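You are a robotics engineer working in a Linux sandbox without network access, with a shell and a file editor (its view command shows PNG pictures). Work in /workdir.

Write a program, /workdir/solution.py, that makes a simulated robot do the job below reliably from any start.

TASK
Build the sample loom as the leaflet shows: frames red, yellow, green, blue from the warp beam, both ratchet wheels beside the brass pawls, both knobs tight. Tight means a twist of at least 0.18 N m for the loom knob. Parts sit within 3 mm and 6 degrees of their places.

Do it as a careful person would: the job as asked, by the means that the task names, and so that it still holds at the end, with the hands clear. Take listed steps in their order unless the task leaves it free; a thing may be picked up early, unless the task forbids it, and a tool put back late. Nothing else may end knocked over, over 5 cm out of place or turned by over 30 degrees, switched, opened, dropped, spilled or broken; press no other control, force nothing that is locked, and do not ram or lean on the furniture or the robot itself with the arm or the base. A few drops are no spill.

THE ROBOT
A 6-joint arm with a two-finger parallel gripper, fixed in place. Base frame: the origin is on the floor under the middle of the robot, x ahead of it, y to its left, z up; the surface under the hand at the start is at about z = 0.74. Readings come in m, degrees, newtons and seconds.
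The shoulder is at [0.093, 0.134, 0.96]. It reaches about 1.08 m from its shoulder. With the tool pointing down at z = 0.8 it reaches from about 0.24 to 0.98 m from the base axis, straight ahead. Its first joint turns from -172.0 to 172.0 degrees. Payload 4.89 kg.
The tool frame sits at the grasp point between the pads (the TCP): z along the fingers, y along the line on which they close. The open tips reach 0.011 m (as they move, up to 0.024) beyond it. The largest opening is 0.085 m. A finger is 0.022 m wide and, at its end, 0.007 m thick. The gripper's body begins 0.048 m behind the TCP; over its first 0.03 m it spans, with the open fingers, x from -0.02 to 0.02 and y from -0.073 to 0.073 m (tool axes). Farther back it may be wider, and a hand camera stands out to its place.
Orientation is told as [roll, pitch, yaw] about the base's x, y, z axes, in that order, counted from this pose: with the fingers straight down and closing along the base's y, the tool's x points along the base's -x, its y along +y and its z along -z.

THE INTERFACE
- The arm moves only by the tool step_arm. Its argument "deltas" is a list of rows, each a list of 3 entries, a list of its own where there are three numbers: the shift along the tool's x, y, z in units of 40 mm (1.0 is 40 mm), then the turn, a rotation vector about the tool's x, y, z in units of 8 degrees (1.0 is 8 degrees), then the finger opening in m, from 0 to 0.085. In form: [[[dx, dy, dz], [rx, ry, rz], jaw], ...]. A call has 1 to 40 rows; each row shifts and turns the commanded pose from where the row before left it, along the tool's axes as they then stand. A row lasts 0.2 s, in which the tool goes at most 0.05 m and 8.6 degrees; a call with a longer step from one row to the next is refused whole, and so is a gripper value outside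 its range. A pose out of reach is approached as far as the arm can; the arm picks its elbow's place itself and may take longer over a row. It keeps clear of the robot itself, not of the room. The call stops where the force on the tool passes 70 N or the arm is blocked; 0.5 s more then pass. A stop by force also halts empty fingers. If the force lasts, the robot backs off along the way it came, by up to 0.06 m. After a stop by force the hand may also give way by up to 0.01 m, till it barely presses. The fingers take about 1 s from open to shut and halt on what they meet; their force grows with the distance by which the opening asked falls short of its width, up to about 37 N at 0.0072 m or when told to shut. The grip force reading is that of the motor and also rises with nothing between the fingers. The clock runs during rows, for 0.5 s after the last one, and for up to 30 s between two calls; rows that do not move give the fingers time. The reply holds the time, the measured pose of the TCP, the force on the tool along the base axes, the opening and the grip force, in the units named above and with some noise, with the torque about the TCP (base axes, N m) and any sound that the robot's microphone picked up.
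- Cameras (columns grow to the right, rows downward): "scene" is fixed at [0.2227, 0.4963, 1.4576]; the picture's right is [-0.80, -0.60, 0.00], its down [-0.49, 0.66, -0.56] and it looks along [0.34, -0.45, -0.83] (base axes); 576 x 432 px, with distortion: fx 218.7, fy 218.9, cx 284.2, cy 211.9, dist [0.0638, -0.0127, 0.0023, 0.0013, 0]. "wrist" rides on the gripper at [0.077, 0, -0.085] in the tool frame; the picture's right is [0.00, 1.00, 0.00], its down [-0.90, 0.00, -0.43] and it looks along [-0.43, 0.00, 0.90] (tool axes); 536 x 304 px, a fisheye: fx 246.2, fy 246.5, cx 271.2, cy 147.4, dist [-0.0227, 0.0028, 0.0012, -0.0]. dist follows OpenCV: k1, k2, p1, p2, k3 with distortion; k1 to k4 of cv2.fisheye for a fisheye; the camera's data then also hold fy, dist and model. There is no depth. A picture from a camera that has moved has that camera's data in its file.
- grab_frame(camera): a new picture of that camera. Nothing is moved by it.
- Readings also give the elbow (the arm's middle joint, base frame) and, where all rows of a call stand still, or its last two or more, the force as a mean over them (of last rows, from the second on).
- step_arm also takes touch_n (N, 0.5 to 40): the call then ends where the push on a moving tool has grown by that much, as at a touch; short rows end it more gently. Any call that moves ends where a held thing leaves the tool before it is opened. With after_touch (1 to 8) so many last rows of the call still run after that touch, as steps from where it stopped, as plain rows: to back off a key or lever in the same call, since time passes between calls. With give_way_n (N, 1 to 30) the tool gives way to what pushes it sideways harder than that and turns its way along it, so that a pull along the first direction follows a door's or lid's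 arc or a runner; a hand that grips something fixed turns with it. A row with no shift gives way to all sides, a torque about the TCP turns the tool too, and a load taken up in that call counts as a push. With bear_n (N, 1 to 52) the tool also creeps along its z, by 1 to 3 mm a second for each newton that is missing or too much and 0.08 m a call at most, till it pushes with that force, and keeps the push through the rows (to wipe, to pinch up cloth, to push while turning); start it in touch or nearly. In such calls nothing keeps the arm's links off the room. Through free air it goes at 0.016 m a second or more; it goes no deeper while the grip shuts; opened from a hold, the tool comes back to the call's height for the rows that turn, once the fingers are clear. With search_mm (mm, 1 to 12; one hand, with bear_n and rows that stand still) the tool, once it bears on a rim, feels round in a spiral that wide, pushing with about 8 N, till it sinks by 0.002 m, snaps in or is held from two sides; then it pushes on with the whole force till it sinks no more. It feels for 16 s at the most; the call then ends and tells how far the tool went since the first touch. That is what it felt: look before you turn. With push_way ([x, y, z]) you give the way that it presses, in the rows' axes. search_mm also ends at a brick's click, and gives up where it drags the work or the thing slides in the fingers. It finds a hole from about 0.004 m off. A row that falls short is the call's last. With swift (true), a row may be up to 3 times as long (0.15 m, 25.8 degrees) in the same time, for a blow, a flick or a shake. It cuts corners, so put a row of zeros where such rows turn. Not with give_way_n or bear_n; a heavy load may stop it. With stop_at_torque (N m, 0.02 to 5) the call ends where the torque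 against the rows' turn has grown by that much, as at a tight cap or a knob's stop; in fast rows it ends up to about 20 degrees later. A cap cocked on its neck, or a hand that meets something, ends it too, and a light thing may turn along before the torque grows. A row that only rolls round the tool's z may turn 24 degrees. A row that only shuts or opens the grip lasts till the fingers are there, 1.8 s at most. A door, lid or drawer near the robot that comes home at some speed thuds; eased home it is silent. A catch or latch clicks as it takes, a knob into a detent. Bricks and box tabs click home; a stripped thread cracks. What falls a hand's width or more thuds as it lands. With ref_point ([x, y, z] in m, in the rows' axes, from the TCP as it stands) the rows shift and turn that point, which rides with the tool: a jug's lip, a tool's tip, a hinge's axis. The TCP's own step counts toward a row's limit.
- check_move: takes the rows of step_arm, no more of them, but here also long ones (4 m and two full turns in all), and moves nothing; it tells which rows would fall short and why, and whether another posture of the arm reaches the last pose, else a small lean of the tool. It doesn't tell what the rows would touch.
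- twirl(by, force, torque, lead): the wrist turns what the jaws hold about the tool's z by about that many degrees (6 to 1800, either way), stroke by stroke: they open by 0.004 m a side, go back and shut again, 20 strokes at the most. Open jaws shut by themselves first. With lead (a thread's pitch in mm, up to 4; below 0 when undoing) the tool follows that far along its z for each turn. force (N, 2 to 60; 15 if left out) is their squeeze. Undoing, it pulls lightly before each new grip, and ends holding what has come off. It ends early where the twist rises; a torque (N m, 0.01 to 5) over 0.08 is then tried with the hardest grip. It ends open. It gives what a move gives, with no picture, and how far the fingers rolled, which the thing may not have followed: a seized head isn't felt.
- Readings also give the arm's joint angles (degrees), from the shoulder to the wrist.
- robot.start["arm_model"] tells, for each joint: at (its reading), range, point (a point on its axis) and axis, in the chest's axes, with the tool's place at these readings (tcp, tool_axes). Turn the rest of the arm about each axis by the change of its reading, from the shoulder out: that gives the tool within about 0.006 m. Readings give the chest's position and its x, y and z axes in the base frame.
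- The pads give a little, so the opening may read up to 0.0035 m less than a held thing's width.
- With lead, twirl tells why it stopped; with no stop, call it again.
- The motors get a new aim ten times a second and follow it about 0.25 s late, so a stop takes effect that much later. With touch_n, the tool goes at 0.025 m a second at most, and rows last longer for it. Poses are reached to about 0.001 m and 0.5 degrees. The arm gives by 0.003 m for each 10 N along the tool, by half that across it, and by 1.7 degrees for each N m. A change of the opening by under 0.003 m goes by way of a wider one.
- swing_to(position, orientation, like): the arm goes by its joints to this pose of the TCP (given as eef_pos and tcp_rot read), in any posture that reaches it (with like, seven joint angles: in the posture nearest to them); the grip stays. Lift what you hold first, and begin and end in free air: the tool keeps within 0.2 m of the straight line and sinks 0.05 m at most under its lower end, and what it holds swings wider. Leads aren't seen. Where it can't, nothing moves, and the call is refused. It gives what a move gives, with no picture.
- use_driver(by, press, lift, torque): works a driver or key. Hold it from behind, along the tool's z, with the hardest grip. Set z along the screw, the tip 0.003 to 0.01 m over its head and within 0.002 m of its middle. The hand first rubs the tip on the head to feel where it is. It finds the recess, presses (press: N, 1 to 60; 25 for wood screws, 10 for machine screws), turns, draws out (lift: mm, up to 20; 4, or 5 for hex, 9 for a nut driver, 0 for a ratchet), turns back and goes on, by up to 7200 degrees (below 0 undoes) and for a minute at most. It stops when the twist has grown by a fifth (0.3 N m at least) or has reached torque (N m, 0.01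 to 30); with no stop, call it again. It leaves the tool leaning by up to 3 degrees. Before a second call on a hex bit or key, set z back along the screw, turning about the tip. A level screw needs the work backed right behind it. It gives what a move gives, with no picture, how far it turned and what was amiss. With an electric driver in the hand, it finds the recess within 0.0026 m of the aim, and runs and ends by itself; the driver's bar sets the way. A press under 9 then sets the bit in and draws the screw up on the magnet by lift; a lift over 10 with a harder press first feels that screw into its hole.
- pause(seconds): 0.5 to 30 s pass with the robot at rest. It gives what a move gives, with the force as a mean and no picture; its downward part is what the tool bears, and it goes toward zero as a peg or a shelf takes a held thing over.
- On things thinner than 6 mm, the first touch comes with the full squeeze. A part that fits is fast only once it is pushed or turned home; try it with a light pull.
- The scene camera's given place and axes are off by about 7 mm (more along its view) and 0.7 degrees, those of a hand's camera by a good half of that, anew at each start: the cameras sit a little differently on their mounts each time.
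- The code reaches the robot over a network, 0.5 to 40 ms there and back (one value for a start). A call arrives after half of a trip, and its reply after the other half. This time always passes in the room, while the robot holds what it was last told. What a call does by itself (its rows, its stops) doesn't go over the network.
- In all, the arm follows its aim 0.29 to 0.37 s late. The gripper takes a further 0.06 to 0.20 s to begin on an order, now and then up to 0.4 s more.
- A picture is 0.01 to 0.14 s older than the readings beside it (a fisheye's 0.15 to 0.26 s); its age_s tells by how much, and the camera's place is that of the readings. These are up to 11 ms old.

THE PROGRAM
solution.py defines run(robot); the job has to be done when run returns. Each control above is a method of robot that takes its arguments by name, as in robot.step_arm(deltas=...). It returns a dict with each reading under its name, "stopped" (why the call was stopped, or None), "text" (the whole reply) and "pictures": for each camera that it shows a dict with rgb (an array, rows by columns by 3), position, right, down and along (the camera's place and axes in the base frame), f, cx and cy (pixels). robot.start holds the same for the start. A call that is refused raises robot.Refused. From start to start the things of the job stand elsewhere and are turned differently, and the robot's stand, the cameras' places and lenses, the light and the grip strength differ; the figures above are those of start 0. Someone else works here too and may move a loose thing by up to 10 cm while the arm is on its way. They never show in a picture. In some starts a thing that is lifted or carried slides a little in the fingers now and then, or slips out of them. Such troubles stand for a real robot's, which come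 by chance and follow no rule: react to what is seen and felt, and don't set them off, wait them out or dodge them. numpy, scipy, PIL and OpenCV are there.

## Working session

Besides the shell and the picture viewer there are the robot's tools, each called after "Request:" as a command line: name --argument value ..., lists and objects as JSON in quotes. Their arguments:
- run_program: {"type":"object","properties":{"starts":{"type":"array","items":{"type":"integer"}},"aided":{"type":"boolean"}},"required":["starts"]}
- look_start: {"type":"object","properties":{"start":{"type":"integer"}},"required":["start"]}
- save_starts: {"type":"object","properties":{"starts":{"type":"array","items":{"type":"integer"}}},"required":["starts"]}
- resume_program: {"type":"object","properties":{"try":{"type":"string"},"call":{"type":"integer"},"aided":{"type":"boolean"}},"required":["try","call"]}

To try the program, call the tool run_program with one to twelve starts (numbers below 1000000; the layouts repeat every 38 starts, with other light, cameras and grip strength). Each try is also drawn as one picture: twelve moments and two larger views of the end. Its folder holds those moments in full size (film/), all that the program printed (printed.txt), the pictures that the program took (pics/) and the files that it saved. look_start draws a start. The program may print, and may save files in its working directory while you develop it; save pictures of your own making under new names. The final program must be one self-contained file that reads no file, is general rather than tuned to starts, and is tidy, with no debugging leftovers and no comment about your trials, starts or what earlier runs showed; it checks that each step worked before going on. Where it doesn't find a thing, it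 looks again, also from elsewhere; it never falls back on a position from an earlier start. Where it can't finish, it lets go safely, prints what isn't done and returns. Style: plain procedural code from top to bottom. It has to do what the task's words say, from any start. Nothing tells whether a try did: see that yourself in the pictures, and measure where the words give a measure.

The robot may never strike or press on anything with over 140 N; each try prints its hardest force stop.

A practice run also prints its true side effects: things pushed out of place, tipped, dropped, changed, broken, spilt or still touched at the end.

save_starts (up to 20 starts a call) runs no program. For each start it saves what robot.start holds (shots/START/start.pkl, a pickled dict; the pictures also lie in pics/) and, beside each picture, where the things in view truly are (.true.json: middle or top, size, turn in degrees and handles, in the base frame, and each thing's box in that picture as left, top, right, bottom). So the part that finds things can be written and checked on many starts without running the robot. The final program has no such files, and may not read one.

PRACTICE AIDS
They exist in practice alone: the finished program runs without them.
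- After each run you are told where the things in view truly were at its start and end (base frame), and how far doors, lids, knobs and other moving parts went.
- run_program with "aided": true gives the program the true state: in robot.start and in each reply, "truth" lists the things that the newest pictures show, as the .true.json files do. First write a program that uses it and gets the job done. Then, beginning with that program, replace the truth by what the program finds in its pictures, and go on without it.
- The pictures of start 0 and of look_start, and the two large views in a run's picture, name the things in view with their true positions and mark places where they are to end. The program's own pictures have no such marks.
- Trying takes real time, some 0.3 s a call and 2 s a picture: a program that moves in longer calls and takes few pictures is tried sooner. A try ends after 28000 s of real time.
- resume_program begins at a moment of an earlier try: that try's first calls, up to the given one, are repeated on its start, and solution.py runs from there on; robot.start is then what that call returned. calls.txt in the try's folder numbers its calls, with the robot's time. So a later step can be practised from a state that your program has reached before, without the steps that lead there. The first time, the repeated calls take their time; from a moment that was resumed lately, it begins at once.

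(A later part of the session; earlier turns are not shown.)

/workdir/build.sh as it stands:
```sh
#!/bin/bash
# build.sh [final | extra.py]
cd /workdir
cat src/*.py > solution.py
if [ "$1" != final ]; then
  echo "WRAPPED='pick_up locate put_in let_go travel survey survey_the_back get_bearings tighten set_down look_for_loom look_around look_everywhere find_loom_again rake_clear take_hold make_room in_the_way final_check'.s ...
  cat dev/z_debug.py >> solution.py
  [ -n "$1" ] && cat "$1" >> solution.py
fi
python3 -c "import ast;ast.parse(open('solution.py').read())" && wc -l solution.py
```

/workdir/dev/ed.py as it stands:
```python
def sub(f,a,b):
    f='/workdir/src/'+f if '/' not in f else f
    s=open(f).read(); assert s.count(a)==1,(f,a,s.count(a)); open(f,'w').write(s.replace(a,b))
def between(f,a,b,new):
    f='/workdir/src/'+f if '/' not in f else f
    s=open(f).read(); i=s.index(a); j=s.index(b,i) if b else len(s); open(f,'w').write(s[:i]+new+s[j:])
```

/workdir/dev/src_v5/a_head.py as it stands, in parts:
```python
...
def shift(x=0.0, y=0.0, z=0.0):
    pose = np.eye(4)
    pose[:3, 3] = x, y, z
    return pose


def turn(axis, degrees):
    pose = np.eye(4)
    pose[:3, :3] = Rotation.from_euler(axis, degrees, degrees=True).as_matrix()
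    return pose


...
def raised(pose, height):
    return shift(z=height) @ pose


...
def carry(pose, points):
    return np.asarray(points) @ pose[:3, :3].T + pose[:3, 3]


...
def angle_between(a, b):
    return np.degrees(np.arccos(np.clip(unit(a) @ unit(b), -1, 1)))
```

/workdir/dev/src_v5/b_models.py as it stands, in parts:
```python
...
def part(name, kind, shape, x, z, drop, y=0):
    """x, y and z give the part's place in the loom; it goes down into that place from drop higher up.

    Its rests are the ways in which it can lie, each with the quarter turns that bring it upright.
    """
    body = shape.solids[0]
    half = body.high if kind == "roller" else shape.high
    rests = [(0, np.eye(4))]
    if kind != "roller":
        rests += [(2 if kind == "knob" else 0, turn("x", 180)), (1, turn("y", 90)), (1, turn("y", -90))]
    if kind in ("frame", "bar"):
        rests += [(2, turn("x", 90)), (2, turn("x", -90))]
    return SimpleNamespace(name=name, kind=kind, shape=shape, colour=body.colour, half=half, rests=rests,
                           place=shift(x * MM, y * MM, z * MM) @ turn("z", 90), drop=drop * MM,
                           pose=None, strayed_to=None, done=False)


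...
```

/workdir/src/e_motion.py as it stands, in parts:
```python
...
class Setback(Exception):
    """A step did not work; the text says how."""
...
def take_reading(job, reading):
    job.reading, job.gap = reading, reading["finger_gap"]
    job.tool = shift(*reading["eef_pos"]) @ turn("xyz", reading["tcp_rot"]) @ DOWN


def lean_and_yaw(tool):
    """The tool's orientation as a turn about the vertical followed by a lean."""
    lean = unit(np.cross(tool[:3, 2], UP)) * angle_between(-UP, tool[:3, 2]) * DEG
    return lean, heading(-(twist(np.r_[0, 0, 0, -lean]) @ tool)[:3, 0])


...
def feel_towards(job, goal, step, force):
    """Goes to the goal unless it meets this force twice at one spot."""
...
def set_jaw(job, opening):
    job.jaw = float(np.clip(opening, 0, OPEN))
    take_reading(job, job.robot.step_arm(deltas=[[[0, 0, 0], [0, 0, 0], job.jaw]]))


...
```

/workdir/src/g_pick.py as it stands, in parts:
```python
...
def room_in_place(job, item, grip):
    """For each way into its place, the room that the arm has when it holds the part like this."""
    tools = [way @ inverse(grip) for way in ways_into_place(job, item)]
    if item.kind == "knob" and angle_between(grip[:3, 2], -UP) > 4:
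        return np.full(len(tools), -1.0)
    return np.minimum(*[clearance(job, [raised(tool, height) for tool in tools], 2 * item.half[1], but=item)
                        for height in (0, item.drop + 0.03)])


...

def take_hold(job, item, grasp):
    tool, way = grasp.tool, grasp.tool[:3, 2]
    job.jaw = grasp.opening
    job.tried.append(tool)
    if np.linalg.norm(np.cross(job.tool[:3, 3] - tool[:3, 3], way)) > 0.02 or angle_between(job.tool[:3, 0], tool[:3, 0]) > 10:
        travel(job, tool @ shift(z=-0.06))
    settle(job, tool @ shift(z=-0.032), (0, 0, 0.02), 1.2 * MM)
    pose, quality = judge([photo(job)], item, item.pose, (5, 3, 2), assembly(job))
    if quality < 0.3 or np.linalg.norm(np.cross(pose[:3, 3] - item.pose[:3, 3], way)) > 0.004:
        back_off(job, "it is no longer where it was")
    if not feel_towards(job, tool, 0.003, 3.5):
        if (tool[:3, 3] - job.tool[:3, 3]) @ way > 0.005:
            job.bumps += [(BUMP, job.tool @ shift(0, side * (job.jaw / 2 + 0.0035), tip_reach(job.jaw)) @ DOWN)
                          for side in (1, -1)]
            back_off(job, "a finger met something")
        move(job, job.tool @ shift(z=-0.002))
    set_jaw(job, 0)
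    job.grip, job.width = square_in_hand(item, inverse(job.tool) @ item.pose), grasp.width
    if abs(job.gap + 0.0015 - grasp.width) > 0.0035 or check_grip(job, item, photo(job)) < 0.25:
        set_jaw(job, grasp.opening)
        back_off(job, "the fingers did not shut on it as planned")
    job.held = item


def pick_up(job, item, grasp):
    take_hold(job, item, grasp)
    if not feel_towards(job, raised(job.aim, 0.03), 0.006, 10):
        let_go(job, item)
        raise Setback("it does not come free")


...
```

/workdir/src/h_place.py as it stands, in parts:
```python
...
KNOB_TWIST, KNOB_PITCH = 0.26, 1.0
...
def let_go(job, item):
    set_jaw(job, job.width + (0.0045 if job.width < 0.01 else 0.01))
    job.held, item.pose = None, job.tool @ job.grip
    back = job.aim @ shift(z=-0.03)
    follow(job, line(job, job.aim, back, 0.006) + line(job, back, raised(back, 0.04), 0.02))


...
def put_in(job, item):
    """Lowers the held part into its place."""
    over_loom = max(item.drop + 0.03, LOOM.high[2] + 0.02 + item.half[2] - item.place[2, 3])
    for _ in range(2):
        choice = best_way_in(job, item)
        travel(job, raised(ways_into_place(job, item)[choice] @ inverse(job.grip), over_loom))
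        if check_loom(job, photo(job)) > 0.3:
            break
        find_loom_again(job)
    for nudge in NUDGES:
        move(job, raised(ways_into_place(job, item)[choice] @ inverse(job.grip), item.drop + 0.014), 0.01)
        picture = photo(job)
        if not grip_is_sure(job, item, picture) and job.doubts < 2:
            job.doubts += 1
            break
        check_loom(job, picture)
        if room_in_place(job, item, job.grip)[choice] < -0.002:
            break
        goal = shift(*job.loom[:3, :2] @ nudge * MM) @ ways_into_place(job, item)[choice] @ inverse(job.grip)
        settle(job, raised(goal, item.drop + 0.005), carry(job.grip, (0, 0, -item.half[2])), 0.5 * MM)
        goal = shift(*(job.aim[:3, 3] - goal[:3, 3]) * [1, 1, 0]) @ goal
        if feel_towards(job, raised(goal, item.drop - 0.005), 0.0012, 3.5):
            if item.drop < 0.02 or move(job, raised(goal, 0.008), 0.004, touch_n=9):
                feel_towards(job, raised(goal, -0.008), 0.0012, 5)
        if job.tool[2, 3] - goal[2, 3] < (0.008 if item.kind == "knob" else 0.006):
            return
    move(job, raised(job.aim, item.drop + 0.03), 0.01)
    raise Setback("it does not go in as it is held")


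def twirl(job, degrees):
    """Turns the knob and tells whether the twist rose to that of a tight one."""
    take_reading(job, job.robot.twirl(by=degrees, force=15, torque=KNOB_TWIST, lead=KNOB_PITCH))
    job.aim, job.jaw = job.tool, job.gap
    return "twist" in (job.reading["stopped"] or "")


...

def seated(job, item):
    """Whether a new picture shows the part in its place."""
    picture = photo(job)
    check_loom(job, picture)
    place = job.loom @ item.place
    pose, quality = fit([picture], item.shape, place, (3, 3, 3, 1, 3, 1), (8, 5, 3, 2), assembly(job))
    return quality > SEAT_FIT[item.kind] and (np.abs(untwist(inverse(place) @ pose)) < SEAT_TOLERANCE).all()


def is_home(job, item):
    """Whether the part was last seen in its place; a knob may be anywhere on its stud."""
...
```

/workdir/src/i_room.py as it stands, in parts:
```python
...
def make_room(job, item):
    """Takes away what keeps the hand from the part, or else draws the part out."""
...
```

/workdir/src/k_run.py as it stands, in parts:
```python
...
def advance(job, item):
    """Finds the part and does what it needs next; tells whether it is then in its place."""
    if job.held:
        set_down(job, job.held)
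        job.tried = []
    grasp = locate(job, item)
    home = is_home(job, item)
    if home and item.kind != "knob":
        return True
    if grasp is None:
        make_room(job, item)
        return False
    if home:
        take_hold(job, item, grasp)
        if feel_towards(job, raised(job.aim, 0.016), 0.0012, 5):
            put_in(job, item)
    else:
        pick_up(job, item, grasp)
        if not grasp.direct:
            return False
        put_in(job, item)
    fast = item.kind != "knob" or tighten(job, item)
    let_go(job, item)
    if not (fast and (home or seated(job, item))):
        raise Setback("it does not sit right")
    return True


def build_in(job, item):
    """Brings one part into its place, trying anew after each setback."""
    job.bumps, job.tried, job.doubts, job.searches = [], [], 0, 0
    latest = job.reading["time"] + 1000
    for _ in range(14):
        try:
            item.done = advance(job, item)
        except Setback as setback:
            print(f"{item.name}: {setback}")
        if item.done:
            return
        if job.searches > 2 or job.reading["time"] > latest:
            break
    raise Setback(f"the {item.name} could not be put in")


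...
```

```bash
cd /workdir; awk '/> put_in first knob/,/^#88 /' runs/025_start47/log.txt | sed -e 's/  */ /g' -e 's/stopped in row \([0-9]*\).*/STOP \1/' | cut -c1-200; grep -a -l 'shut on nothing' runs/0[12]*/log.txt; echo; echo "knob put_in stats (all runs): last grip/loom err and final stop force"; for f in runs/02[0-35]*/log.txt; do awk -v f=$f '/> put_in .* knob/{on=1} on&&/photo \(/{p=$0} on&&/settled/{s=$0} on&&/touch_n/{l=$0} on&&(/> tighten/||/=== /){on=0; sub(/.* p \[/,"",l); sub(/ T .*/,"",l); sub(/r \[[^]]*\]/,"",l); print substr(f,6,11), l, s}' $f; done | sed -e 's/  */ /g' | cut -c1-120
```

```text
> put_in first knob
 > travel
 #75 step_arm rows 26 {} t 183.2 p [ 442.1 -409.7 934.9] r [0.1, -0.2, -63.2] F [0.6, -0.5, 0.1] T [0.01, 0.01, 0.0] gap 27.0 35.8 
 #76 photo ([0.442, -0.409, 0.916], 101.0, 0)
 loom q 0.6 [ 502.3 -361.63 740.01] yaw 116.88 tilt 0.0 truth d [-1.7 -0.63 0.01] dyaw -0.1 tilt 0
 #77 step_arm rows 3 {} t 184.7 p [ 442.6 -408.1 918.6] r [0.1, -0.2, -63.2] F [0.9, 0.8, 0.0] T [-0.02, 0.01, -0.03] gap 27.0 36.0 
 #78 photo ([0.443, -0.407, 0.9], 101.0, 0)
 grip q 0.57 [-0.1 0.37 19.92 -0.03 0.81 0. ] truth d [ 0.3 -0.65 -1.62] dyaw 105.8 tilt 0
 loom q 0.59 [ 502.36 -361.64 740.02] yaw 116.82 tilt 0.0 truth d [-1.65 -0.64 0.02] dyaw -0.2 tilt 0
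 #79 step_arm rows 3 {} t 186.6 p [ 442.6 -408.9 909.7] r [-0.1, -1.2, -63.2] F [0.2, 0.1, -0.6] T [-0.01, 0.01, 0.0] gap 27.0 36.5 
 #80 step_arm rows 2 {} t 187.6 p [ 442.5 -408.8 909.7] r [-0.1, -1.2, -63.2] F [0.2, -0.6, 0.8] T [0.01, 0.07, -0.04] gap 27.0 35.7 
 #81 step_arm rows 2 {} t 188.7 p [ 442.7 -407.6 909.8] r [-0.1, -1.2, -63.2] F [0.0, 0.6, 0.5] T [0.01, -0.04, 0.02] gap 27.0 35.6 
 settled [ 0.32 0.35 -0.08 0.08 -0.39 0.02]
 #82 step_arm rows 10 {'touch_n': 3.5} t 190.5 p [ 441.3 -407.1 903. ] r [-0.1, -0.8, -63.2] F [-3.2, 0.6, -1.8] T [0.02, 0.06, -0.05] gap 27.0 35.8 STOP 7
 #83 step_arm rows 4 {'touch_n': 3.5} t 191.5 p [ 441.4 -407.1 902.9] r [-0.1, -0.7, -63.2] F [-2.8, 1.2, 1.2] T [0.04, 0.02, -0.03] gap 27.0 35.8 STOP 2
#84 photo ([0.442, -0.408, 0.884], 100.0, 0)
=== pull first
#85 step_arm rows 2 {} t 192.6 p [ 441.9 -407.3 904.3] r [-0.3, -0.7, -63.1] F [-4.4, 2.6, 0.1] T [0.07, 0.09, 0.0] gap 27.0 35.9 
#86 pause rows 0 {'seconds': 0.5} t 193.7 p [ 441.9 -407.3 904.4] r [-0.3, -0.7, -63.1] F [-4.4, 1.9, -0.2] T [0.04, 0.11, 0.01] gap 27.0 35.3 
#87 twirl rows 0 {'by': 700, 'force': 15, 'torque': 0.26, 'lead': 1.0} t 226.6 p [ 442.2 -411.6 904.6] r [-0.4, -1.0, -33.4] F [0.0, -0.1, 0.3] T [-0.02, -0.02, 0.0] gap 0.0 21.8 the grip shut on noth
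#88 photo
runs/011_start7/log.txt
runs/024_start6/log.txt
runs/024_start9/log.txt
runs/025_start47/log.txt

knob put_in stats (all runs): last grip/loom err and final stop force
021_start12 484.2 -523.8 903.4] F [-1.4, -0.1, -0.4] settled [ 0.36 0.33 -0.58 0.08 -0.02 -0.1 ]
021_start12 567.3 -401.2 904.1] F [0.7, 0.7, 0.9] settled [0.59 0.35 0.31 0. 0.08 0.1 ]
021_start13 468.3 -266.4 903.4] F [0.9, 0.0, 0.1] settled [ 0.1 -0.39 -0.01 -0.12 -0.11 -0.15]
021_start13 611.6 -303.1 902.9] F [1.0, 0.8, -0.1] settled [-0.36 0.1 -0.39 -0.12 0.14 0.28]
021_start14 486. -352.9 901.5] F [0.7, -0.1, 0.6] settled [ 0.06 0.02 -0.45 0.01 -0.2 0.19]
021_start14 598.9 -257.1 899.3] F [0.3, 0.1, -0.3] settled [-0.13 0.52 -0.26 0.09 -0.12 -0.09]
021_start15 388.6 -375.1 905. ] F [0.8, -0.1, -0.3] settled [-0.02 -0.15 -0.27 0.29 0.03 0.03]
021_start15 515.4 -449. 905.2] F [-1.0, -0.7, -1.4] settled [ 0.43 0.29 -1.21 -0.03 -0.05 0.17]
021_start18 582.5 -475.4 907.3] F [-0.3, -0.3, 0.8] settled [ 0.17 -0.1 -0.31 -0.12 0.01 0.09]
021_start18 460.5 -390.4 905.4] F [0.4, -1.3, 0.0] settled [-0.3 0.48 0.04 0.02 0.03 0.05]
021_start4/ 621.1 -308.5 905.6] F [0.3, -0.3, -0.1] settled [ 0.52 0.14 0.57 0.22 0.04 -0.07]
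021_start4/ 496.8 -387.9 905. ] F [-0.4, -0.6, -0.1] settled [-0.22 -0.12 -0.27 0.1 0.19 0.18]
022_start1/ 616.1 -343. 903.3] F [0.1, -1.2, 0.0] settled [ 0.38 -0.33 0.03 -0.23 0.19 -0.1 ]
022_start1/ 616.1 -343. 903.3] F [0.1, -1.2, 0.0] settled [ 0.38 -0.33 0.03 -0.23 0.19 -0.1 ]
022_start10 557.1 -240.9 797.8] F [0.5, 0.2, -0.1] settled [-0.01 0.18 0.46 -0.1 -0.1 0.18]
022_start2/ 586.3 -329. 905.2] F [-0.3, -0.6, 0.7] settled [ 0.19 0.42 -0.39 -0.11 0.16 0.26]
022_start2/ 435.3 -534.1 803.1] F [-0.3, -0.7, 0.8] settled [-0.21 0.08 -0.73 0.12 0.1 -0.13]
022_start6/ 503.8 -378.8 903.2] F [0.6, 0.0, 0.7] settled [-0.31 0.34 0.22 0.07 0.19 0.08]
022_start6/ 439.3 -244.3 904.8] F [0.0, 0.7, 0.4] settled [-0.57 -0.43 0.62 -0. -0.14 0.08]
022_start7/ 
022_start8/ 650. -471.2 905. ] F [0.1, 0.4, 0.1] settled [-0.2 0.04 -0.4 0.17 0.19 -0.29]
022_start8/ 525.4 -389.2 903.5] F [0.4, -0.7, 0.8] settled [ 0.23 -0.13 0.26 -0.01 -0.25 0.2 ]
023_start11 411.7 -408.6 904.9] F [0.1, -0.9, -0.3] settled [-0.23 -0.18 -0.03 0.27 -0. -0.11]
023_start11 482.5 -538.8 903.3] F [0.4, -0.1, -0.3] settled [-0.6 0.64 -0.46 -0.23 -0.14 0.03]
023_start39 616.5 -343. 905.3] F [0.9, -0.4, -0.4] settled [-0.53 0.03 0.05 -0.12 -0.18 0.2 ]
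023_start39 539.3 -469.2 905.1] F [-0.2, -0.8, -0.9] settled [ 0.06 -0.46 0.3 -0.24 0.24 0.03]
023_start41 576.9 -235.4 903.4] F [0.7, 0.8, 0.4] settled [ 0.2 -0.46 0.96 0.09 -0.17 0.32]
023_start41 494.1 -357.7 903. ] F [0.7, -0.1, 0.3] settled [-0.47 -0.04 0.05 0.11 0.09 0.02]
023_start43 501. -328.7 901.3] F [0.8, 0.9, -3.3] settled [-0.06 -0.47 0.22 0.03 -0.33 0. ]
023_start47 441.7 -408.6 904.7] F [0.0, -0.8, -0.6] settled [-0.06 -0.39 -0.39 0.11 -0.09 0.03]
023_start47 573.8 -341.5 901.5] F [0.2, 0.3, -0.2] settled [ 0.31 0.38 -0.62 -0.01 -0.15 -0.1 ]
023_start48 604.9 -478.5 900.9] F [-0.2, 0.1, 0.2] settled [ 0.28 -0.38 -0.39 -0.06 -0.01 -0.12]
023_start48 529.1 -349. 903.7] F [-0.1, -0.2, 1.3] settled [-0.14 -0.31 -0.2 0.21 0.27 0.05]
023_start49 412.6 -409.3 904.1] F [0.2, 0.1, -0.6] settled [-0.34 -0.08 0.17 0.23 0. 0.05]
023_start55 485.2 -268.4 903.4] F [-0.1, 0.4, 0.1] settled [-0.36 -0.1 0.36 -0.15 0.2 0. ]
023_start55 615.1 -198.9 903.8] F [1.2, 1.1, -0.4] settled [-0.38 0.33 0.3 -0.05 -0.12 -0. ]
025_start40 586.4 -329.8 904.4] F [0.5, -0.1, 0.9] settled [-0.17 -0.76 -1.03 0.05 0.27 -0.17]
025_start40 700.6 -235.4 902.6] F [0.0, 0.0, 0.0] settled [-0.38 0.13 0.29 -0.21 0. -0.09]
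025_start43 500.1 -328.1 904.4] F [0.4, -0.3, 0.4] settled [-0.27 0.1 0.66 0.25 -0.08 0.36]
025_start43 538.1 -472.1 903.9] F [0.5, -0.4, 0.1] settled [-0.22 -0.1 -0.1 -0.14 -0.18 -0.06]
025_start44 503.3 -377.9 903.2] F [0.6, 0.0, -0.6] settled [ 0.22 -0.42 -0.33 -0.02 0.05 -0.18]
025_start44 440.3 -244.9 903.6] F [-1.1, -0.4, 0.1] settled [-0.08 0.09 -0.83 0.17 0.09 0.01]
025_start47 441.4 -407.1 902.9] F [-2.8, 1.2, 1.2] settled [ 0.32 0.35 -0.08 0.08 -0.39 0.02]
025_start47 574. -341.5 905.4] F [0.1, -0.6, 0.4] settled [-0.21 -0.38 -0.16 0.08 -0.16 -0.15]
025_start81 
025_start81 499.9 -327.4 902.4] F [0.6, -0.3, 1.1] settled [-1. 0.48 -0.2 0.08 -0.08 0.06]
025_start81 539.1 -473. 903.4] F [0.6, -0.1, 0.9] settled [ 0.15 -0.33 0.06 0.3 -0.07 0.26]
```

```bash
cd /workdir; grep -a -h -B1 -A3 "'by': -600" runs/024_start2/log.txt | sed -e 's/  */ /g' -e 's/mean force.*joint angles: [^]]*]//' | cut -c1-300 | head -17; grep -a -h "'by': -600" runs/024_start*/log.txt | sed -e 's/.*gap \([0-9.]*\) \([0-9.]*\)\(.*\)mean force.*fingers rolled/\1 \2 \3/' | cut -c1-110 | sort | uniq -c | sort -rn | head -8; grep -a -B8 -A3 'shut on nothing' runs/024_start9/log.txt | sed -e 's/  */ /g' | cut -c1-200
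```

```text
=== free False 0.0274
#76 twirl rows 0 {'by': -600, 'force': 15, 'lead': -1} t 210.5 p [ 585.3 -330.9 910.2] r [-1.3, 1.4, 109.2] F [0.4, -0.4, 0.2] T [0.01, -0.01, -0.01] gap 27.4 33.4 it has come off its thread and is still held joint angles: [-44.9, 22.5, 0.0, 98.8, 123.1, 89.4, -154.2] fingers rolled: -220.0 strokes:
#77 step_arm rows 1 {} t 211.4 p [ 585.3 -330.9 910.2] r [-1.3, 1.4, 109.2] F [0.0, -0.4, -0.7] T [0.01, -0.01, -0.02] gap 27.4 32.9 
#78 step_arm rows 15 {'touch_n': 5} t 215.0 p [ 584.5 -329.1 925.4] r [-1.3, 1.4, 109.3] F [-0.1, 0.1, 0.0] T [-0.02, 0.01, -0.01] gap 27.4 33.1 
#79 photo ([0.585, -0.329, 0.904], -147.0, 3)
--
=== free False 0.0271
#96 twirl rows 0 {'by': -600, 'force': 15, 'lead': -1} t 276.8 p [ 584.2 -328.1 911. ] r [-1.2, 1.8, 109.5] F [-0.4, 0.3, 0.6] T [0.01, 0.0, 0.0] gap 27.1 33.1 it has come off its thread and is still held joint angles: [-44.7, 22.1, 0.0, 99.3, 123.6, 89.7, -154.2] fingers rolled: -400.0 strokes: 3 s
#97 step_arm rows 1 {} t 277.7 p [ 584.2 -328.1 911. ] r [-1.2, 1.8, 109.5] F [0.1, 0.9, 0.3] T [0.0, 0.04, -0.02] gap 27.1 32.9 
#98 step_arm rows 15 {'touch_n': 5} t 281.3 p [ 584.3 -328. 926.5] r [-1.2, 1.8, 109.5] F [1.2, -0.1, 0.2] T [-0.01, 0.01, 0.0] gap 27.1 33.0 
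#99 photo ([0.585, -0.329, 0.906], -145.0, 4)
--
=== free False 0.0273
#114 twirl rows 0 {'by': -600, 'force': 15, 'lead': -1} t 340.3 p [ 585.6 -328.5 911.3] r [-0.7, 2.0, 109.2] F [0.1, 0.4, -0.4] T [0.02, -0.01, -0.03] gap 26.9 32.8 it has come off its thread and is still held joint angles: [-44.4, 22.3, 0.0, 99.0, 123.5, 90.3, -153.6] fingers rolled: -400.0 strokes
#115 step_arm rows 1 {} t 341.2 p [ 585.5 -328.4 911.3] r [-0.7, 2.0, 109.2] F [0.2, -0.5, 0.4] T [-0.01, 0.0, 0.02] gap 26.9 32.9 
#116 step_arm rows 15 {'touch_n': 5} t 344.9 p [ 585.1 -327.1 926.1] r [-0.7, 2.0, 109.2] F [0.6, 0.7, 0.0] T [-0.02, -0.01, -0.03] gap 26.9 32.8 
#117 photo ([0.586, -0.328, 0.905], -146.0, 4)
      1 #99 twirl rows 0 {'by': -600, 'force': 15, 'lead': -1} t 274.1 p [ 441.7 -406.9  910.3] r [-1.0, 1.6, 87.0] F 
      1 #98 twirl rows 0 {'by': -600, 'force': 15, 'lead': -1} t 291.6 p [ 554.7 -262.7  910.5] r [-0.8, 1.2, 106.7] F
      1 #97 twirl rows 0 {'by': -600, 'force': 15, 'lead': -1} t 301.7 p [ 500.7 -327.9  909.8] r [-0.7, 0.9, 104.5] F
      1 #96 twirl rows 0 {'by': -600, 'force': 15, 'lead': -1} t 276.8 p [ 584.2 -328.1  911. ] r [-1.2, 1.8, 109.5] F
      1 #94 twirl rows 0 {'by': -600, 'force': 15, 'lead': -1} t 264.4 p [ 503.1 -379.6  909.6] r [0.2, -0.3, 95.3] F 
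      1 #80 twirl rows 0 {'by': -600, 'force': 15, 'lead': -1} t 224.8 p [ 442.3 -407.5  909.7] r [-1.0, 0.9, 87.1] F 
      1 #78 twirl rows 0 {'by': -600, 'force': 15, 'lead': -1} t 240.6 p [ 553.4 -261.3  909.5] r [-0.3, 1.2, 106.6] F
      1 #78 twirl rows 0 {'by': -600, 'force': 15, 'lead': -1} t 224.3 p [ 501.1 -328.6  909.3] r [-0.3, 0.2, 104.2] F
 grip q 0.56 [ -1.68 0.28 26.24 1.29 0.06 179.99] truth d [ 1.9 -1.23 -2.48] dyaw 15.5 tilt 0
 loom q 0.61 [ 498.71 -361.16 740.01] yaw 115.09 tilt 0.0 truth d [-1.3 -1.15 0.01] dyaw 0.1 tilt 0
 #198 step_arm rows 3 {} t 586.1 p [ 439.1 -405.1 915.2] r [0.0, -0.7, -65.0] F [0.1, -0.3, 0.8] T [-0.01, 0.0, -0.04] gap 27.5 30.9 
 settled [-0.1 0.39 0.83 -0.04 0.12 0.08]
 #199 step_arm rows 10 {'touch_n': 3.5} t 588.0 p [ 437.7 -405.7 910. ] r [-0.3, -0.8, -65.1] F [-0.5, 0.0, 0.3] T [0.0, -0.01, 0.02] gap 27.5 31.0 stopped in row 7: the force on the tool changed by a
 #200 step_arm rows 5 {'touch_n': 3.5} t 589.1 p [ 437.9 -405.5 910. ] r [-0.7, -1.0, -65.0] F [-3.1, -2.8, 0.9] T [-0.07, 0.06, -0.01] gap 27.5 31.0 stopped in row 3: the force on the tool changed by
=== down [ -0.09 1.52 4.98 0.66 -0.38 -90.09]
#201 photo ([0.438, -0.406, 0.886], 9.0, 2)
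#202 twirl rows 0 {'by': 240, 'force': 15, 'torque': 0.26, 'lead': 1.0} t 609.6 p [ 441.9 -403.6 918.1] r [0.2, -1.2, -35.2] F [0.4, -0.3, -0.4] T [0.04, 0.01, -0.01] gap 0.0 16.6 the grip shut on not
#203 photo ([0.452, -0.403, 0.879], -98.0, 3)
#204 step_arm rows 1 {} t 610.5 p [ 441.9 -403.6 918.1] r [0.2, -1.2, -35.2] F [1.0, 1.0, -0.3] T [-0.02, -0.01, -0.02] gap 0.0 16.1 
#205 step_arm rows 15 {'touch_n': 5} t 614.1 p [ 441.7 -403.3 933.3] r [0.2, -1.2, -35.2] F [0.3, -0.4, 0.4] T [0.0, 0.02, 0.03] gap 0.0 16.1 
```

```bash
cd /workdir; cp -r src dev/src_v6; cat dev/ed.py; python3 - <<'E'
exec(open('/workdir/dev/ed.py').read())
sub('b_models.py','pose=None, strayed_to=None, done=False)','pose=None, strayed_to=None, loose=kind == "knob", done=False)')
sub('g_pick.py','''    if item.kind == "knob" and angle_between(grip[:3, 2], -UP) > 4:''','''    if item.kind == "knob" and (angle_between(grip[:3, 2], -UP) > 4 or grip[2, 3] > 0.024):''')
sub('g_pick.py','''    take_hold(job, item, grasp)
    if not feel_towards(job, raised(job.aim, 0.03), 0.006, 10):''','''    take_hold(job, item, grasp)
    if item.kind == "knob" and is_home(job, item):
        unscrew(job)
    if not feel_towards(job, raised(job.aim, 0.03), 0.006, 10):''')
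sub('h_place.py','''        if feel_towards(job, raised(goal, item.drop - 0.005), 0.0012, 3.5):''','''        if feel_towards(job, raised(goal, item.drop - 0.005), 0.0006 if item.kind == "knob" else 0.0012, 3.5):''')
between('h_place.py','def twirl(job, degrees):','def seated(','''def twirl(job, degrees, torque=KNOB_TWIST):
    """Turns the knob and tells whether the twist rose to this torque."""
    take_reading(job, job.robot.twirl(by=degrees, force=15, torque=torque, lead=KNOB_PITCH * np.sign(degrees)))
    job.aim, job.jaw = job.tool, job.gap
    return "twist" in (job.reading["stopped"] or "")


def tighten(job, item):
    """Screws the knob down, and tells whether the twist rises at the thread's end and then holds."""
    start, job.held = carry(job.tool, job.grip[:3, 3]), None
    height, thread = job.tool[2, 3], start[2] - (job.loom @ item.place)[2, 3]
    for turns in (2, 4, 6, 8):
        if twirl(job, 720) and twirl(job, 60):
            return turns > 4
        if job.gap < job.width:
            break
        place = shift(*start[:2], height - np.clip(thread, 0, turns * KNOB_PITCH * MM))
        feel_towards(job, place @ turn("z", lean_and_yaw(job.tool)[1]) @ DOWN, 0.004, 5)
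    return False


def unscrew(job):
    """Undoes the knob in the fingers till it comes off its thread, and holds it."""
    for _ in range(3):
        twirl(job, -900, 2 * KNOB_TWIST)
        if job.gap < job.width + 0.004:
            break
    set_jaw(job, 0)


''')
between('k_run.py','    home = is_home(job, item)','def build_in','''    if is_home(job, item) and not item.loose:
        return True
    if grasp is None:
        make_room(job, item)
        return False
    pick_up(job, item, grasp)
    if not grasp.direct:
        return False
    put_in(job, item)
    item.loose = item.kind == "knob" and not tighten(job, item)
    let_go(job, item)
    if item.loose or not seated(job, item):
        raise Setback("it does not sit right")
    return True


''')
E
grep -n 'lead=' src/*.py; sed -i 's/pick_up locate put_in/pick_up unscrew locate put_in/' build.sh; ./build.sh
```

```text
def sub(f,a,b):
    f='/workdir/src/'+f if '/' not in f else f
    s=open(f).read(); assert s.count(a)==1,(f,a,s.count(a)); open(f,'w').write(s.replace(a,b))
def between(f,a,b,new):
    f='/workdir/src/'+f if '/' not in f else f
    s=open(f).read(); i=s.index(a); j=s.index(b,i) if b else len(s); open(f,'w').write(s[:i]+new+s[j:])
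src/h_place.py:104:    take_reading(job, job.robot.twirl(by=degrees, force=15, torque=torque, lead=KNOB_PITCH * np.sign(degrees)))
1775 solution.py
```

Request:
run_program --starts '[20,21,22,23,24,25,26,27,28]'

```text
start 20: the program ran to its end; ended at 1004 s after 344 calls; force stops 0; side effects: none; picture: runs/027_start20/film.png
truly, at the start (base frame, m): loom frame middle [0.598, -0.332, 0.808], turned -73.0 degrees; red heddle frame middle [0.835, -0.176, 0.793], turned -135.0 degrees; yellow heddle frame middle [0.928, -0.083, 0.793], turned -135.0 degrees; green heddle frame middle [0.804, -0.207, 0.793], turned -135.0 degrees; blue heddle frame middle [0.897, -0.114, 0.793], turned -135.0 degrees; reed middle [0.866, -0.145, 0.785], turned -135.0 degrees; warp beam middle [0.483, -0.52, 0.773], turned -134.0 degrees; take-up roller middle [0.248, -0.796, 0.755], turned -160.0 degrees; cross beam middle [0.779, -0.092, 0.758], turned 141.0 degrees; cross beam middle [0.709, -0.018, 0.758], turned 107.0 degrees; reed rail middle [0.395, -0.613, 0.757], turned -134.0 degrees; castle board middle [0.348, -0.66, 0.755], turned -134.0 degrees; loom knob middle [0.302, -0.462, 0.758], turned -45.0 degrees; loom knob middle [0.184, -0.642, 0.749], turned 169.0 degrees; shaft board middle [0.817, -0.095, 0.756], turned -135.0 degrees
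truly, at the end (base frame, m): loom frame middle [0.598, -0.331, 0.808], turned -73.0 degrees; red heddle frame middle [0.587, -0.288, 0.812], turned -73.0 degrees; yellow heddle frame middle [0.591, -0.308, 0.812], turned 107.0 degrees; green heddle frame middle [0.599, -0.326, 0.812], turned -73.0 degrees; blue heddle frame middle [0.603, -0.345, 0.812], turned 107.0 degrees; reed middle [0.618, -0.391, 0.804], turned -73.0 degrees; warp beam middle [0.567, -0.237, 0.785], turned -73.0 degrees; take-up roller middle [0.629, -0.429, 0.785], turned 107.0 degrees; cross beam middle [0.641, -0.464, 0.831], turned 107.0 degrees; cross beam middle [0.558, -0.198, 0.831], turned 107.0 degrees; reed rail middle [0.618, -0.392, 0.846], turned -73.0 degrees; castle board middle [0.595, -0.317, 0.864], turned -73.0 degrees; loom knob middle [0.525, -0.339, 0.879], turned 123.0 degrees; loom knob middle [0.666, -0.295, 0.879], turned -54.0 degrees
The loom is built.

start 21: the program ran to its end; ended at 1090 s after 387 calls; force stops 0; side effects: none; picture: runs/027_start21/film.png
truly, at the start (base frame, m): loom frame middle [0.536, -0.393, 0.808], turned -44.0 degrees; red heddle frame middle [0.716, -0.272, 0.793], turned -138.0 degrees; yellow heddle frame middle [0.814, -0.184, 0.793], turned -138.0 degrees; green heddle frame middle [0.683, -0.302, 0.793], turned -138.0 degrees; blue heddle frame middle [0.781, -0.214, 0.793], turned -138.0 degrees; reed middle [0.748, -0.243, 0.785], turned -138.0 degrees; warp beam middle [0.366, -0.609, 0.773], turned -133.0 degrees; take-up roller middle [0.228, -0.845, 0.76], turned -14.0 degrees; cross beam middle [0.668, -0.154, 0.758], turned -48.0 degrees; cross beam middle [0.643, -0.111, 0.758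], turned -39.0 degrees; reed rail middle [0.211, -0.644, 0.757], turned -7.0 degrees; castle board middle [0.066, -0.734, 0.746], turned -133.0 degrees; loom knob middle [0.266, -0.541, 0.758], turned 168.0 degrees; loom knob middle [0.127, -0.538, 0.749], turned 117.0 degrees; beam board middle [0.268, -0.651, 0.76], turned -133.0 degrees
truly, at the end (base frame, m): loom frame middle [0.536, -0.393, 0.808], turned -44.0 degrees; red heddle frame middle [0.506, -0.36, 0.812], turned 136.0 degrees; yellow heddle frame middle [0.519, -0.375, 0.812], turned 136.0 degrees; green heddle frame middle [0.535, -0.388, 0.812], turned 136.0 degrees; blue heddle frame middle [0.548, -0.402, 0.812], turned 136.0 degrees; reed middle [0.584, -0.435, 0.804], turned 136.0 degrees; warp beam middle [0.464, -0.324, 0.785], turned -44.0 degrees; take-up roller middle [0.611, -0.464, 0.785], turned -44.0 degrees; cross beam middle [0.637, -0.489, 0.831], turned -44.0 degrees; cross beam middle [0.436, -0.294, 0.831], turned -44.0 degrees; reed rail middle [0.583, -0.436, 0.846], turned -44.0 degrees; castle board middle [0.526, -0.382, 0.864], turned -44.0 degrees; loom knob middle [0.475, -0.434, 0.879], turned -58.0 degrees; loom knob middle [0.578, -0.328, 0.879], turned -124.0 degrees
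back cross beam: it slipped out of the fingers
The loom is built.

start 22: the program ran to its end; ended at 1196 s after 408 calls; force stops 0; side effects: none; picture: runs/027_start22/film.png
truly, at the start (base frame, m): loom frame middle [0.569, -0.432, 0.808], turned -35.0 degrees; red heddle frame middle [0.793, -0.292, 0.793], turned -136.0 degrees; yellow heddle frame middle [0.887, -0.2, 0.793], turned -136.0 degrees; green heddle frame middle [0.761, -0.323, 0.793], turned -136.0 degrees; blue heddle frame middle [0.856, -0.231, 0.793], turned -136.0 degrees; reed middle [0.824, -0.261, 0.785], turned -136.0 degrees; warp beam middle [0.438, -0.589, 0.773], turned -117.0 degrees; take-up roller middle [0.346, -0.895, 0.766], turned -92.0 degrees; cross beam middle [0.74, -0.175, 0.758], turned -46.0 degrees; cross beam middle [0.698, -0.132, 0.758], turned -46.0 degrees; reed rail middle [0.382, -0.704, 0.757], turned -117.0 degrees; castle board middle [0.353, -0.904, 0.746], turned -93.0 degrees; loom knob middle [0.26, -0.533, 0.758], turned -152.0 degrees; loom knob middle [0.182, -0.726, 0.752], turned 12.0 degrees
truly, at the end (base frame, m): loom frame middle [0.569, -0.432, 0.808], turned -35.0 degrees; red heddle frame middle [0.533, -0.403, 0.812], turned 145.0 degrees; yellow heddle frame middle [0.55, -0.416, 0.812], turned 145.0 degrees; green heddle frame middle [0.566, -0.428, 0.812], turned 145.0 degrees; blue heddle frame middle [0.583, -0.438, 0.812], turned 145.0 degrees; reed middle [0.622, -0.466, 0.804], turned 145.0 degrees; warp beam middle [0.487, -0.375, 0.785], turned -35.0 degrees; cross beam middle [0.457, -0.35, 0.831], turned -35.0 degrees; cross beam middle [0.685, -0.511, 0.831], turned -35.0 degrees;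 reed rail middle [0.622, -0.467, 0.846], turned -35.0 degrees; castle board middle [0.558, -0.423, 0.864], turned -35.0 degrees; loom knob middle [0.6, -0.361, 0.879], turned -81.0 degrees; loom knob middle [0.515, -0.482, 0.879], turned -134.0 degrees
The loom is built.

start 23: the program ran to its end; ended at 1102 s after 405 calls; force stops 0; side effects: none; picture: runs/027_start23/film.png
truly, at the start (base frame, m): loom frame middle [0.562, -0.462, 0.808], turned -60.0 degrees; red heddle frame middle [0.753, -0.302, 0.793], turned -131.0 degrees; yellow heddle frame middle [0.84, -0.202, 0.793], turned -131.0 degrees; green heddle frame middle [0.724, -0.335, 0.793], turned -131.0 degrees; blue heddle frame middle [0.811, -0.236, 0.793], turned -131.0 degrees; reed middle [0.782, -0.269, 0.785], turned -131.0 degrees; warp beam middle [0.393, -0.651, 0.773], turned -135.0 degrees; take-up roller middle [0.344, -0.7, 0.773], turned -135.0 degrees; cross beam middle [0.692, -0.19, 0.758], turned -41.0 degrees; cross beam middle [0.647, -0.15, 0.758], turned -41.0 degrees; reed rail middle [0.353, -0.805, 0.757], turned 34.0 degrees; castle board middle [0.154, -0.838, 0.746], turned -173.0 degrees; loom knob middle [0.205, -0.515, 0.749], turned 137.0 degrees; loom knob middle [0.177, -0.694, 0.758], turned -111.0 degrees; shaft board middle [0.73, -0.223, 0.756], turned -131.0 degrees
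truly, at the end (base frame, m): loom frame middle [0.562, -0.461, 0.808], turned -60.0 degrees; red heddle frame middle [0.541, -0.422, 0.812], turned 120.0 degrees; yellow heddle frame middle [0.55, -0.439, 0.812], turned 120.0 degrees; green heddle frame middle [0.56, -0.457, 0.812], turned -61.0 degrees; blue heddle frame middle [0.571, -0.473, 0.812], turned 120.0 degrees; reed middle [0.594, -0.516, 0.804], turned 119.0 degrees; warp beam middle [0.512, -0.375, 0.785], turned -60.0 degrees; take-up roller middle [0.612, -0.551, 0.785], turned -60.0 degrees; cross beam middle [0.494, -0.34, 0.831], turned -60.0 degrees; cross beam middle [0.632, -0.582, 0.831], turned -60.0 degrees; reed rail middle [0.594, -0.515, 0.846], turned 120.0 degrees; castle board middle [0.556, -0.447, 0.864], turned -60.0 degrees; loom knob middle [0.62, -0.411, 0.879], turned -116.0 degrees; loom knob middle [0.492, -0.484, 0.879], turned -12.0 degrees
second knob: it slipped out of the fingers
The loom is built.

start 24: the program ran to its end; ended at 1135 s after 431 calls; force stops 0; side effects: none; picture: runs/027_start24/film.png
truly, at the start (base frame, m): loom frame middle [0.506, -0.434, 0.808], turned -72.0 degrees; red heddle frame middle [0.729, -0.282, 0.793], turned -135.0 degrees; yellow heddle frame middle [0.822, -0.189, 0.793], turned -135.0 degrees; green heddle frame middle [0.698, -0.313, 0.793], turned -135.0 degrees; blue heddle frame middle [0.791, -0.22, 0.793], turned -135.0 degrees; reed middle [0.76, -0.251, 0.785], turned -135.0 degrees; warp beam middle [0.364, -0.597, 0.773], turned -133.0 degrees; take-up roller middle [0.07, -0.794, 0.755], turned 62.0 degrees; cross beam middle [0.675, -0.166, 0.758], turned -45.0 degrees; cross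 beam middle [0.62, -0.145, 0.758], turned -52.0 degrees; reed rail middle [0.277, -0.691, 0.757], turned -133.0 degrees; castle board middle [0.259, -0.817, 0.754], turned -144.0 degrees; loom knob middle [0.224, -0.548, 0.758], turned 131.0 degrees; loom knob middle [0.171, -0.578, 0.758], turned -135.0 degrees; beam board middle [0.265, -0.638, 0.76], turned -133.0 degrees; loom leaflet middle [0.732, -0.697, 0.873], turned -138.0 degrees
truly, at the end (base frame, m): loom frame middle [0.506, -0.434, 0.808], turned -72.0 degrees; red heddle frame middle [0.494, -0.391, 0.812], turned -72.0 degrees; yellow heddle frame middle [0.501, -0.41, 0.812], turned 108.0 degrees; green heddle frame middle [0.506, -0.429, 0.812], turned -72.0 degrees; blue heddle frame middle [0.512, -0.448, 0.812], turned 107.0 degrees; reed middle [0.528, -0.493, 0.804], turned 108.0 degrees; warp beam middle [0.477, -0.339, 0.785], turned -72.0 degrees; take-up roller middle [0.536, -0.532, 0.785], turned -72.0 degrees; cross beam middle [0.465, -0.3, 0.831], turned -73.0 degrees; cross beam middle [0.55, -0.566, 0.831], turned -72.0 degrees; reed rail middle [0.528, -0.494, 0.846], turned -73.0 degrees; castle board middle [0.504, -0.419, 0.864], turned -72.0 degrees; loom knob middle [0.433, -0.442, 0.879], turned -49.0 degrees; loom knob middle [0.574, -0.397, 0.879], turned -21.0 degrees
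take-up roller: it slipped out of the fingers
reed rail: it slipped out of the fingers
back cross beam: it slipped out of the fingers
front cross beam: it is no longer where it was
The loom is built.

start 25: the program ran to its end; ended at 1148 s after 461 calls; force stops 0; side effects: none; picture: runs/027_start25/film.png
truly, at the start (base frame, m): loom frame middle [0.595, -0.388, 0.808], turned 140.0 degrees; red heddle frame middle [0.807, -0.216, 0.793], turned -128.0 degrees; yellow heddle frame middle [0.888, -0.113, 0.793], turned -128.0 degrees; green heddle frame middle [0.78, -0.251, 0.793], turned -128.0 degrees; blue heddle frame middle [0.861, -0.147, 0.793], turned -128.0 degrees; reed middle [0.834, -0.182, 0.785], turned -128.0 degrees; warp beam middle [0.428, -0.544, 0.773], turned -134.0 degrees; take-up roller middle [0.379, -0.594, 0.773], turned -134.0 degrees; cross beam middle [0.739, -0.108, 0.758], turned -38.0 degrees; cross beam middle [0.692, -0.071, 0.758], turned -38.0 degrees; reed rail middle [0.29, -0.583, 0.757], turned 49.0 degrees; castle board middle [0.325, -0.733, 0.755], turned -120.0 degrees; loom knob middle [0.285, -0.479, 0.758], turned -134.0 degrees; loom knob middle [0.189, -0.568, 0.758], turned -147.0 degrees; loom leaflet middle [0.795, -0.589, 0.873], turned -132.0 degrees
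truly, at the end (base frame, m): loom frame middle [0.595, -0.388, 0.808], turned 140.0 degrees; red heddle frame middle [0.629, -0.418, 0.812], turned 140.0 degrees; yellow heddle frame middle [0.613, -0.407, 0.812], turned 140.0 degrees; green heddle frame middle [0.597, -0.394, 0.812], turned 140.0 degrees; blue heddle frame middle [0.582, -0.38, 0.812], turned 140.0 degrees; reed middle [0.546, -0.349, 0.804], turned 140.0 degrees; warp beam middle [0.671, -0.453, 0.785], turned 140.0 degrees; take-up roller middle [0.516, -0.322, 0.785], turned 140.0 degrees; cross beam middle [0.746, -0.154, 0.758], turned -39.0 degrees; cross beam middle [0.678, -0.058, 0.758], turned -39.0 degrees; reed rail middle [0.546, -0.348, 0.846], turned 140.0 degrees; castle board middle [0.325, -0.733, 0.755], turned -120.0 degrees; loom knob middle [0.285, -0.479, 0.758], turned -134.0 degrees; loom knob middle [0.189, -0.568, 0.758], turned -147.0 degrees
reed: it slipped out of the fingers
back cross beam: it is no longer where it was
back cross beam: the fingers did not shut on it as planned
back cross beam: a finger met something
back cross beam: it is no longer where it was
back cross beam: a finger met something
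back cross beam: the fingers did not shut on it as planned
back cross beam: the fingers did not shut on it as planned
back cross beam: there is no room to take it
back cross beam: there is no room to take it
back cross beam: there is no room to take it
back cross beam: there is no room to take it
back cross beam: there is no room to take it
back cross beam: there is no room to take it
back cross beam: there is no room to take it
Stopped: the back cross beam could not be put in.
Not done: back cross beam, front cross beam, castle board, first knob, second knob.

start 26: the program ran to its end; ended at 1056 s after 398 calls; force stops 0; side effects: none; picture: runs/027_start26/film.png
truly, at the start (base frame, m): loom frame middle [0.625, -0.333, 0.808], turned 108.0 degrees; red heddle frame middle [0.844, -0.182, 0.793], turned -138.0 degrees; yellow heddle frame middle [0.942, -0.094, 0.793], turned -138.0 degrees; green heddle frame middle [0.811, -0.212, 0.793], turned -138.0 degrees; blue heddle frame middle [0.909, -0.123, 0.793], turned -138.0 degrees; reed middle [0.877, -0.153, 0.785], turned -138.0 degrees; warp beam middle [0.487, -0.494, 0.773], turned -127.0 degrees; take-up roller middle [0.35, -0.67, 0.763], turned -132.0 degrees; cross beam middle [0.796, -0.064, 0.758], turned -48.0 degrees; cross beam middle [0.725, 0.01, 0.758], turned -75.0 degrees; reed rail middle [0.465, -0.621, 0.757], turned 49.0 degrees; castle board middle [0.183, -0.694, 0.746], turned -158.0 degrees; loom knob middle [0.324, -0.473, 0.758], turned 129.0 degrees; loom knob middle [0.319, -0.558, 0.758], turned 37.0 degrees; beam board middle [0.394, -0.547, 0.76], turned -127.0 degrees
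truly, at the end (base frame, m): loom frame middle [0.625, -0.333, 0.808], turned 108.0 degrees; green heddle frame middle [0.625, -0.338, 0.812], turned -72.0 degrees; blue heddle frame middle [0.619, -0.319, 0.812], turned 108.0 degrees; reed middle [0.603, -0.274, 0.804], turned -72.0 degrees; warp beam middle [0.657, -0.428, 0.785], turned 108.0 degrees; take-up roller middle [0.592, -0.235, 0.785], turned 108.0 degrees; cross beam middle [0.666, -0.466, 0.831], turned -72.0 degrees; cross beam middle [0.58, -0.201, 0.831], turned -72.0 degrees; reed rail middle [0.603, -0.273, 0.846], turned 108.0 degrees; castle board middle [0.628, -0.349, 0.864], turned -72.0 degrees; loom knob middle [0.698, -0.325, 0.879], turned -20.0 degrees; loom knob middle [0.558, -0.371, 0.879], turned 163.0 degrees
red heddle frame: it does not go in as it is held
The loom is built.

start 27: the program ran to its end; ended at 1066 s after 373 calls; force stops 0; side effects: none; picture: runs/027_start27/film.png
truly, at the start (base frame, m): loom frame middle [0.454, -0.357, 0.808], turned -38.0 degrees; red heddle frame middle [0.689, -0.252, 0.793], turned -135.0 degrees; yellow heddle frame middle [0.783, -0.159, 0.793], turned -135.0 degrees; green heddle frame middle [0.658, -0.283, 0.793], turned -135.0 degrees; blue heddle frame middle [0.752, -0.19, 0.793], turned -135.0 degrees; reed middle [0.72, -0.221, 0.785], turned -135.0 degrees; warp beam middle [0.322, -0.58, 0.773], turned -135.0 degrees; take-up roller middle [0.273, -0.629, 0.773], turned -135.0 degrees; cross beam middle [0.636, -0.136, 0.758], turned -45.0 degrees; cross beam middle [0.58, -0.106, 0.758], turned -60.0 degrees; reed rail middle [0.114, -0.577, 0.757], turned 60.0 degrees; castle board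 middle [0.177, -0.803, 0.753], turned -27.0 degrees; loom knob middle [0.177, -0.498, 0.758], turned -33.0 degrees; loom knob middle [-0.004, -0.634, 0.749], turned -131.0 degrees; shaft board middle [0.671, -0.172, 0.756], turned -135.0 degrees
truly, at the end (base frame, m): loom frame middle [0.454, -0.357, 0.808], turned -38.0 degrees; red heddle frame middle [0.42, -0.327, 0.812], turned 142.0 degrees; yellow heddle frame middle [0.436, -0.339, 0.812], turned 142.0 degrees; green heddle frame middle [0.451, -0.351, 0.812], turned 142.0 degrees; reed middle [0.505, -0.394, 0.804], turned 142.0 degrees; warp beam middle [0.376, -0.295, 0.785], turned -38.0 degrees; take-up roller middle [0.534, -0.42, 0.785], turned -38.0 degrees; cross beam middle [0.345, -0.269, 0.831], turned -38.0 degrees; cross beam middle [0.566, -0.442, 0.831], turned -38.0 degrees; reed rail middle [0.504, -0.394, 0.846], turned 142.0 degrees; castle board middle [0.443, -0.345, 0.864], turned -38.0 degrees; loom knob middle [0.397, -0.404, 0.879], turned 173.0 degrees; loom knob middle [0.489, -0.288, 0.879], turned 178.0 degrees
castle board: it is no longer where it was
The loom is built.

start 28: the program ran to its end; ended at 1489 s after 496 calls; force stops 0; side effects: none; picture: runs/027_start28/film.png
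truly, at the start (base frame, m): loom frame middle [0.497, -0.508, 0.808], turned 143.0 degrees; red heddle frame middle [0.751, -0.312, 0.793], turned -132.0 degrees; yellow heddle frame middle [0.839, -0.214, 0.793], turned -132.0 degrees; green heddle frame middle [0.721, -0.345, 0.793], turned -132.0 degrees; blue heddle frame middle [0.81, -0.247, 0.793], turned -132.0 degrees; reed middle [0.78, -0.28, 0.785], turned -132.0 degrees; warp beam middle [0.39, -0.655, 0.773], turned -133.0 degrees; take-up roller middle [0.054, -0.767, 0.755], turned -155.0 degrees; cross beam middle [0.691, -0.199, 0.758], turned -42.0 degrees; cross beam middle [0.647, -0.159, 0.758], turned -42.0 degrees; reed rail middle [0.304, -0.75, 0.757], turned -133.0 degrees; castle board middle [0.241, -0.866, 0.753], turned 114.0 degrees; loom knob middle [0.216, -0.519, 0.754], turned 41.0 degrees; loom knob middle [0.218, -0.636, 0.758], turned 95.0 degrees
truly, at the end (base frame, m): loom frame middle [0.497, -0.508, 0.808], turned 143.0 degrees; yellow heddle frame middle [0.515, -0.524, 0.812], turned 142.0 degrees; green heddle frame middle [0.5, -0.512, 0.812], turned 143.0 degrees; blue heddle frame middle [0.483, -0.501, 0.812], turned 143.0 degrees; reed middle [0.446, -0.47, 0.804], turned 143.0 degrees; warp beam middle [0.576, -0.568, 0.785], turned 143.0 degrees; take-up roller middle [0.416, -0.445, 0.785], turned 143.0 degrees; cross beam middle [0.385, -0.424, 0.831], turned -37.0 degrees; cross beam middle [0.607, -0.594, 0.831], turned -37.0 degrees; reed rail middle [0.445, -0.471, 0.846], turned -37.0 degrees; castle board middle [0.509, -0.519, 0.864], turned 143.0 degrees; loom knob middle [0.552, -0.46, 0.879], turned -127.0 degrees; loom knob middle [0.462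, -0.577, 0.879], turned 157.0 degrees
yellow heddle frame: it slipped out of the fingers
reed rail: it is no longer where it was
reed rail: it slipped out of the fingers
back cross beam: it slipped out of the fingers
The loom is built.
```

```bash
cd /workdir; ls runs/027_start20/film | tr '\n' ' '; python3 - <<'E'
from PIL import Image
import glob
print(Image.open('runs/027_start20/film.png').size)
for f in sorted(glob.glob('runs/027_start20/film/*'))[-3:]: print(f, Image.open(f).size)
E
grep -a -h '^ *seat ' runs/027_start2[0268]/log.txt | cut -c1-70 | head -0; for s in 20 21 22 23 24 25 26 27 28; do echo $s $(grep -a -o 'seat [A-Za-z]* q [0-9.]*' runs/027_start$s/log.txt | awk '{print substr($2,1,1) $4}' | tr '\n' ' ') $(tail -1 runs/027_start$s/log.txt); done
```

```text
00_0s.png 01_53s.png 02_109s.png 03_144s.png 04_183s.png 05_233s.png 06_312s.png 07_390s.png 08_481s.png 09_599s.png 10_812s.png 11_1004s.png (1280, 1000)
runs/027_start20/film/09_599s.png (640, 400)
runs/027_start20/film/10_812s.png (640, 400)
runs/027_start20/film/11_1004s.png (640, 400)
20 T0.78 T0.79 T0.95 T0.99 T0.97 T0.84 T0.91 T0.82 T0.90 T0.95 T0.96 T0.59 T0.76 real 1542s cpu 161s calls 344 pics 106
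21 T0.81 T0.79 T0.97 T0.96 T0.98 T0.98 T0.93 T0.86 T0.89 T0.93 T0.88 T0.60 T0.72 real 1693s cpu 185s calls 387 pics 114
22 T0.75 T0.72 T0.94 T0.99 T0.87 T0.96 T0.90 T0.77 T0.90 T0.97 T0.90 T0.67 T0.60 real 1864s cpu 257s calls 408 pics 121
23 T0.75 T0.82 T0.98 T0.98 T0.98 T0.95 T0.85 T0.84 T0.93 T0.96 T0.95 T0.41 T0.63 real 1743s cpu 222s calls 405 pics 117
24 T0.75 T0.82 T0.99 T0.91 T0.85 T0.96 T0.81 T0.82 T0.91 T0.97 T0.94 T0.69 T0.76 real 1754s cpu 216s calls 431 pics 135
25 T0.74 T0.73 T0.99 T1.00 T0.93 T0.96 T0.85 T0.76 real 1976s cpu 642s calls 461 pics 133
26 T0.75 T0.69 T0.97 T0.99 T0.96 T0.95 T0.94 T0.81 T0.94 T0.90 T0.94 T0.62 T0.57 real 1649s cpu 170s calls 398 pics 115
27 T0.76 T0.79 T0.97 T0.99 T0.83 T0.88 T0.92 T0.90 T0.89 T0.90 T0.92 T0.74 T0.74 real 1578s cpu 184s calls 373 pics 113
28 T0.77 T0.72 T0.97 T0.91 T0.89 T0.93 T0.93 T0.74 T0.93 T0.89 T0.89 T0.61 T0.63 real 2221s cpu 457s calls 496 pics 163
```

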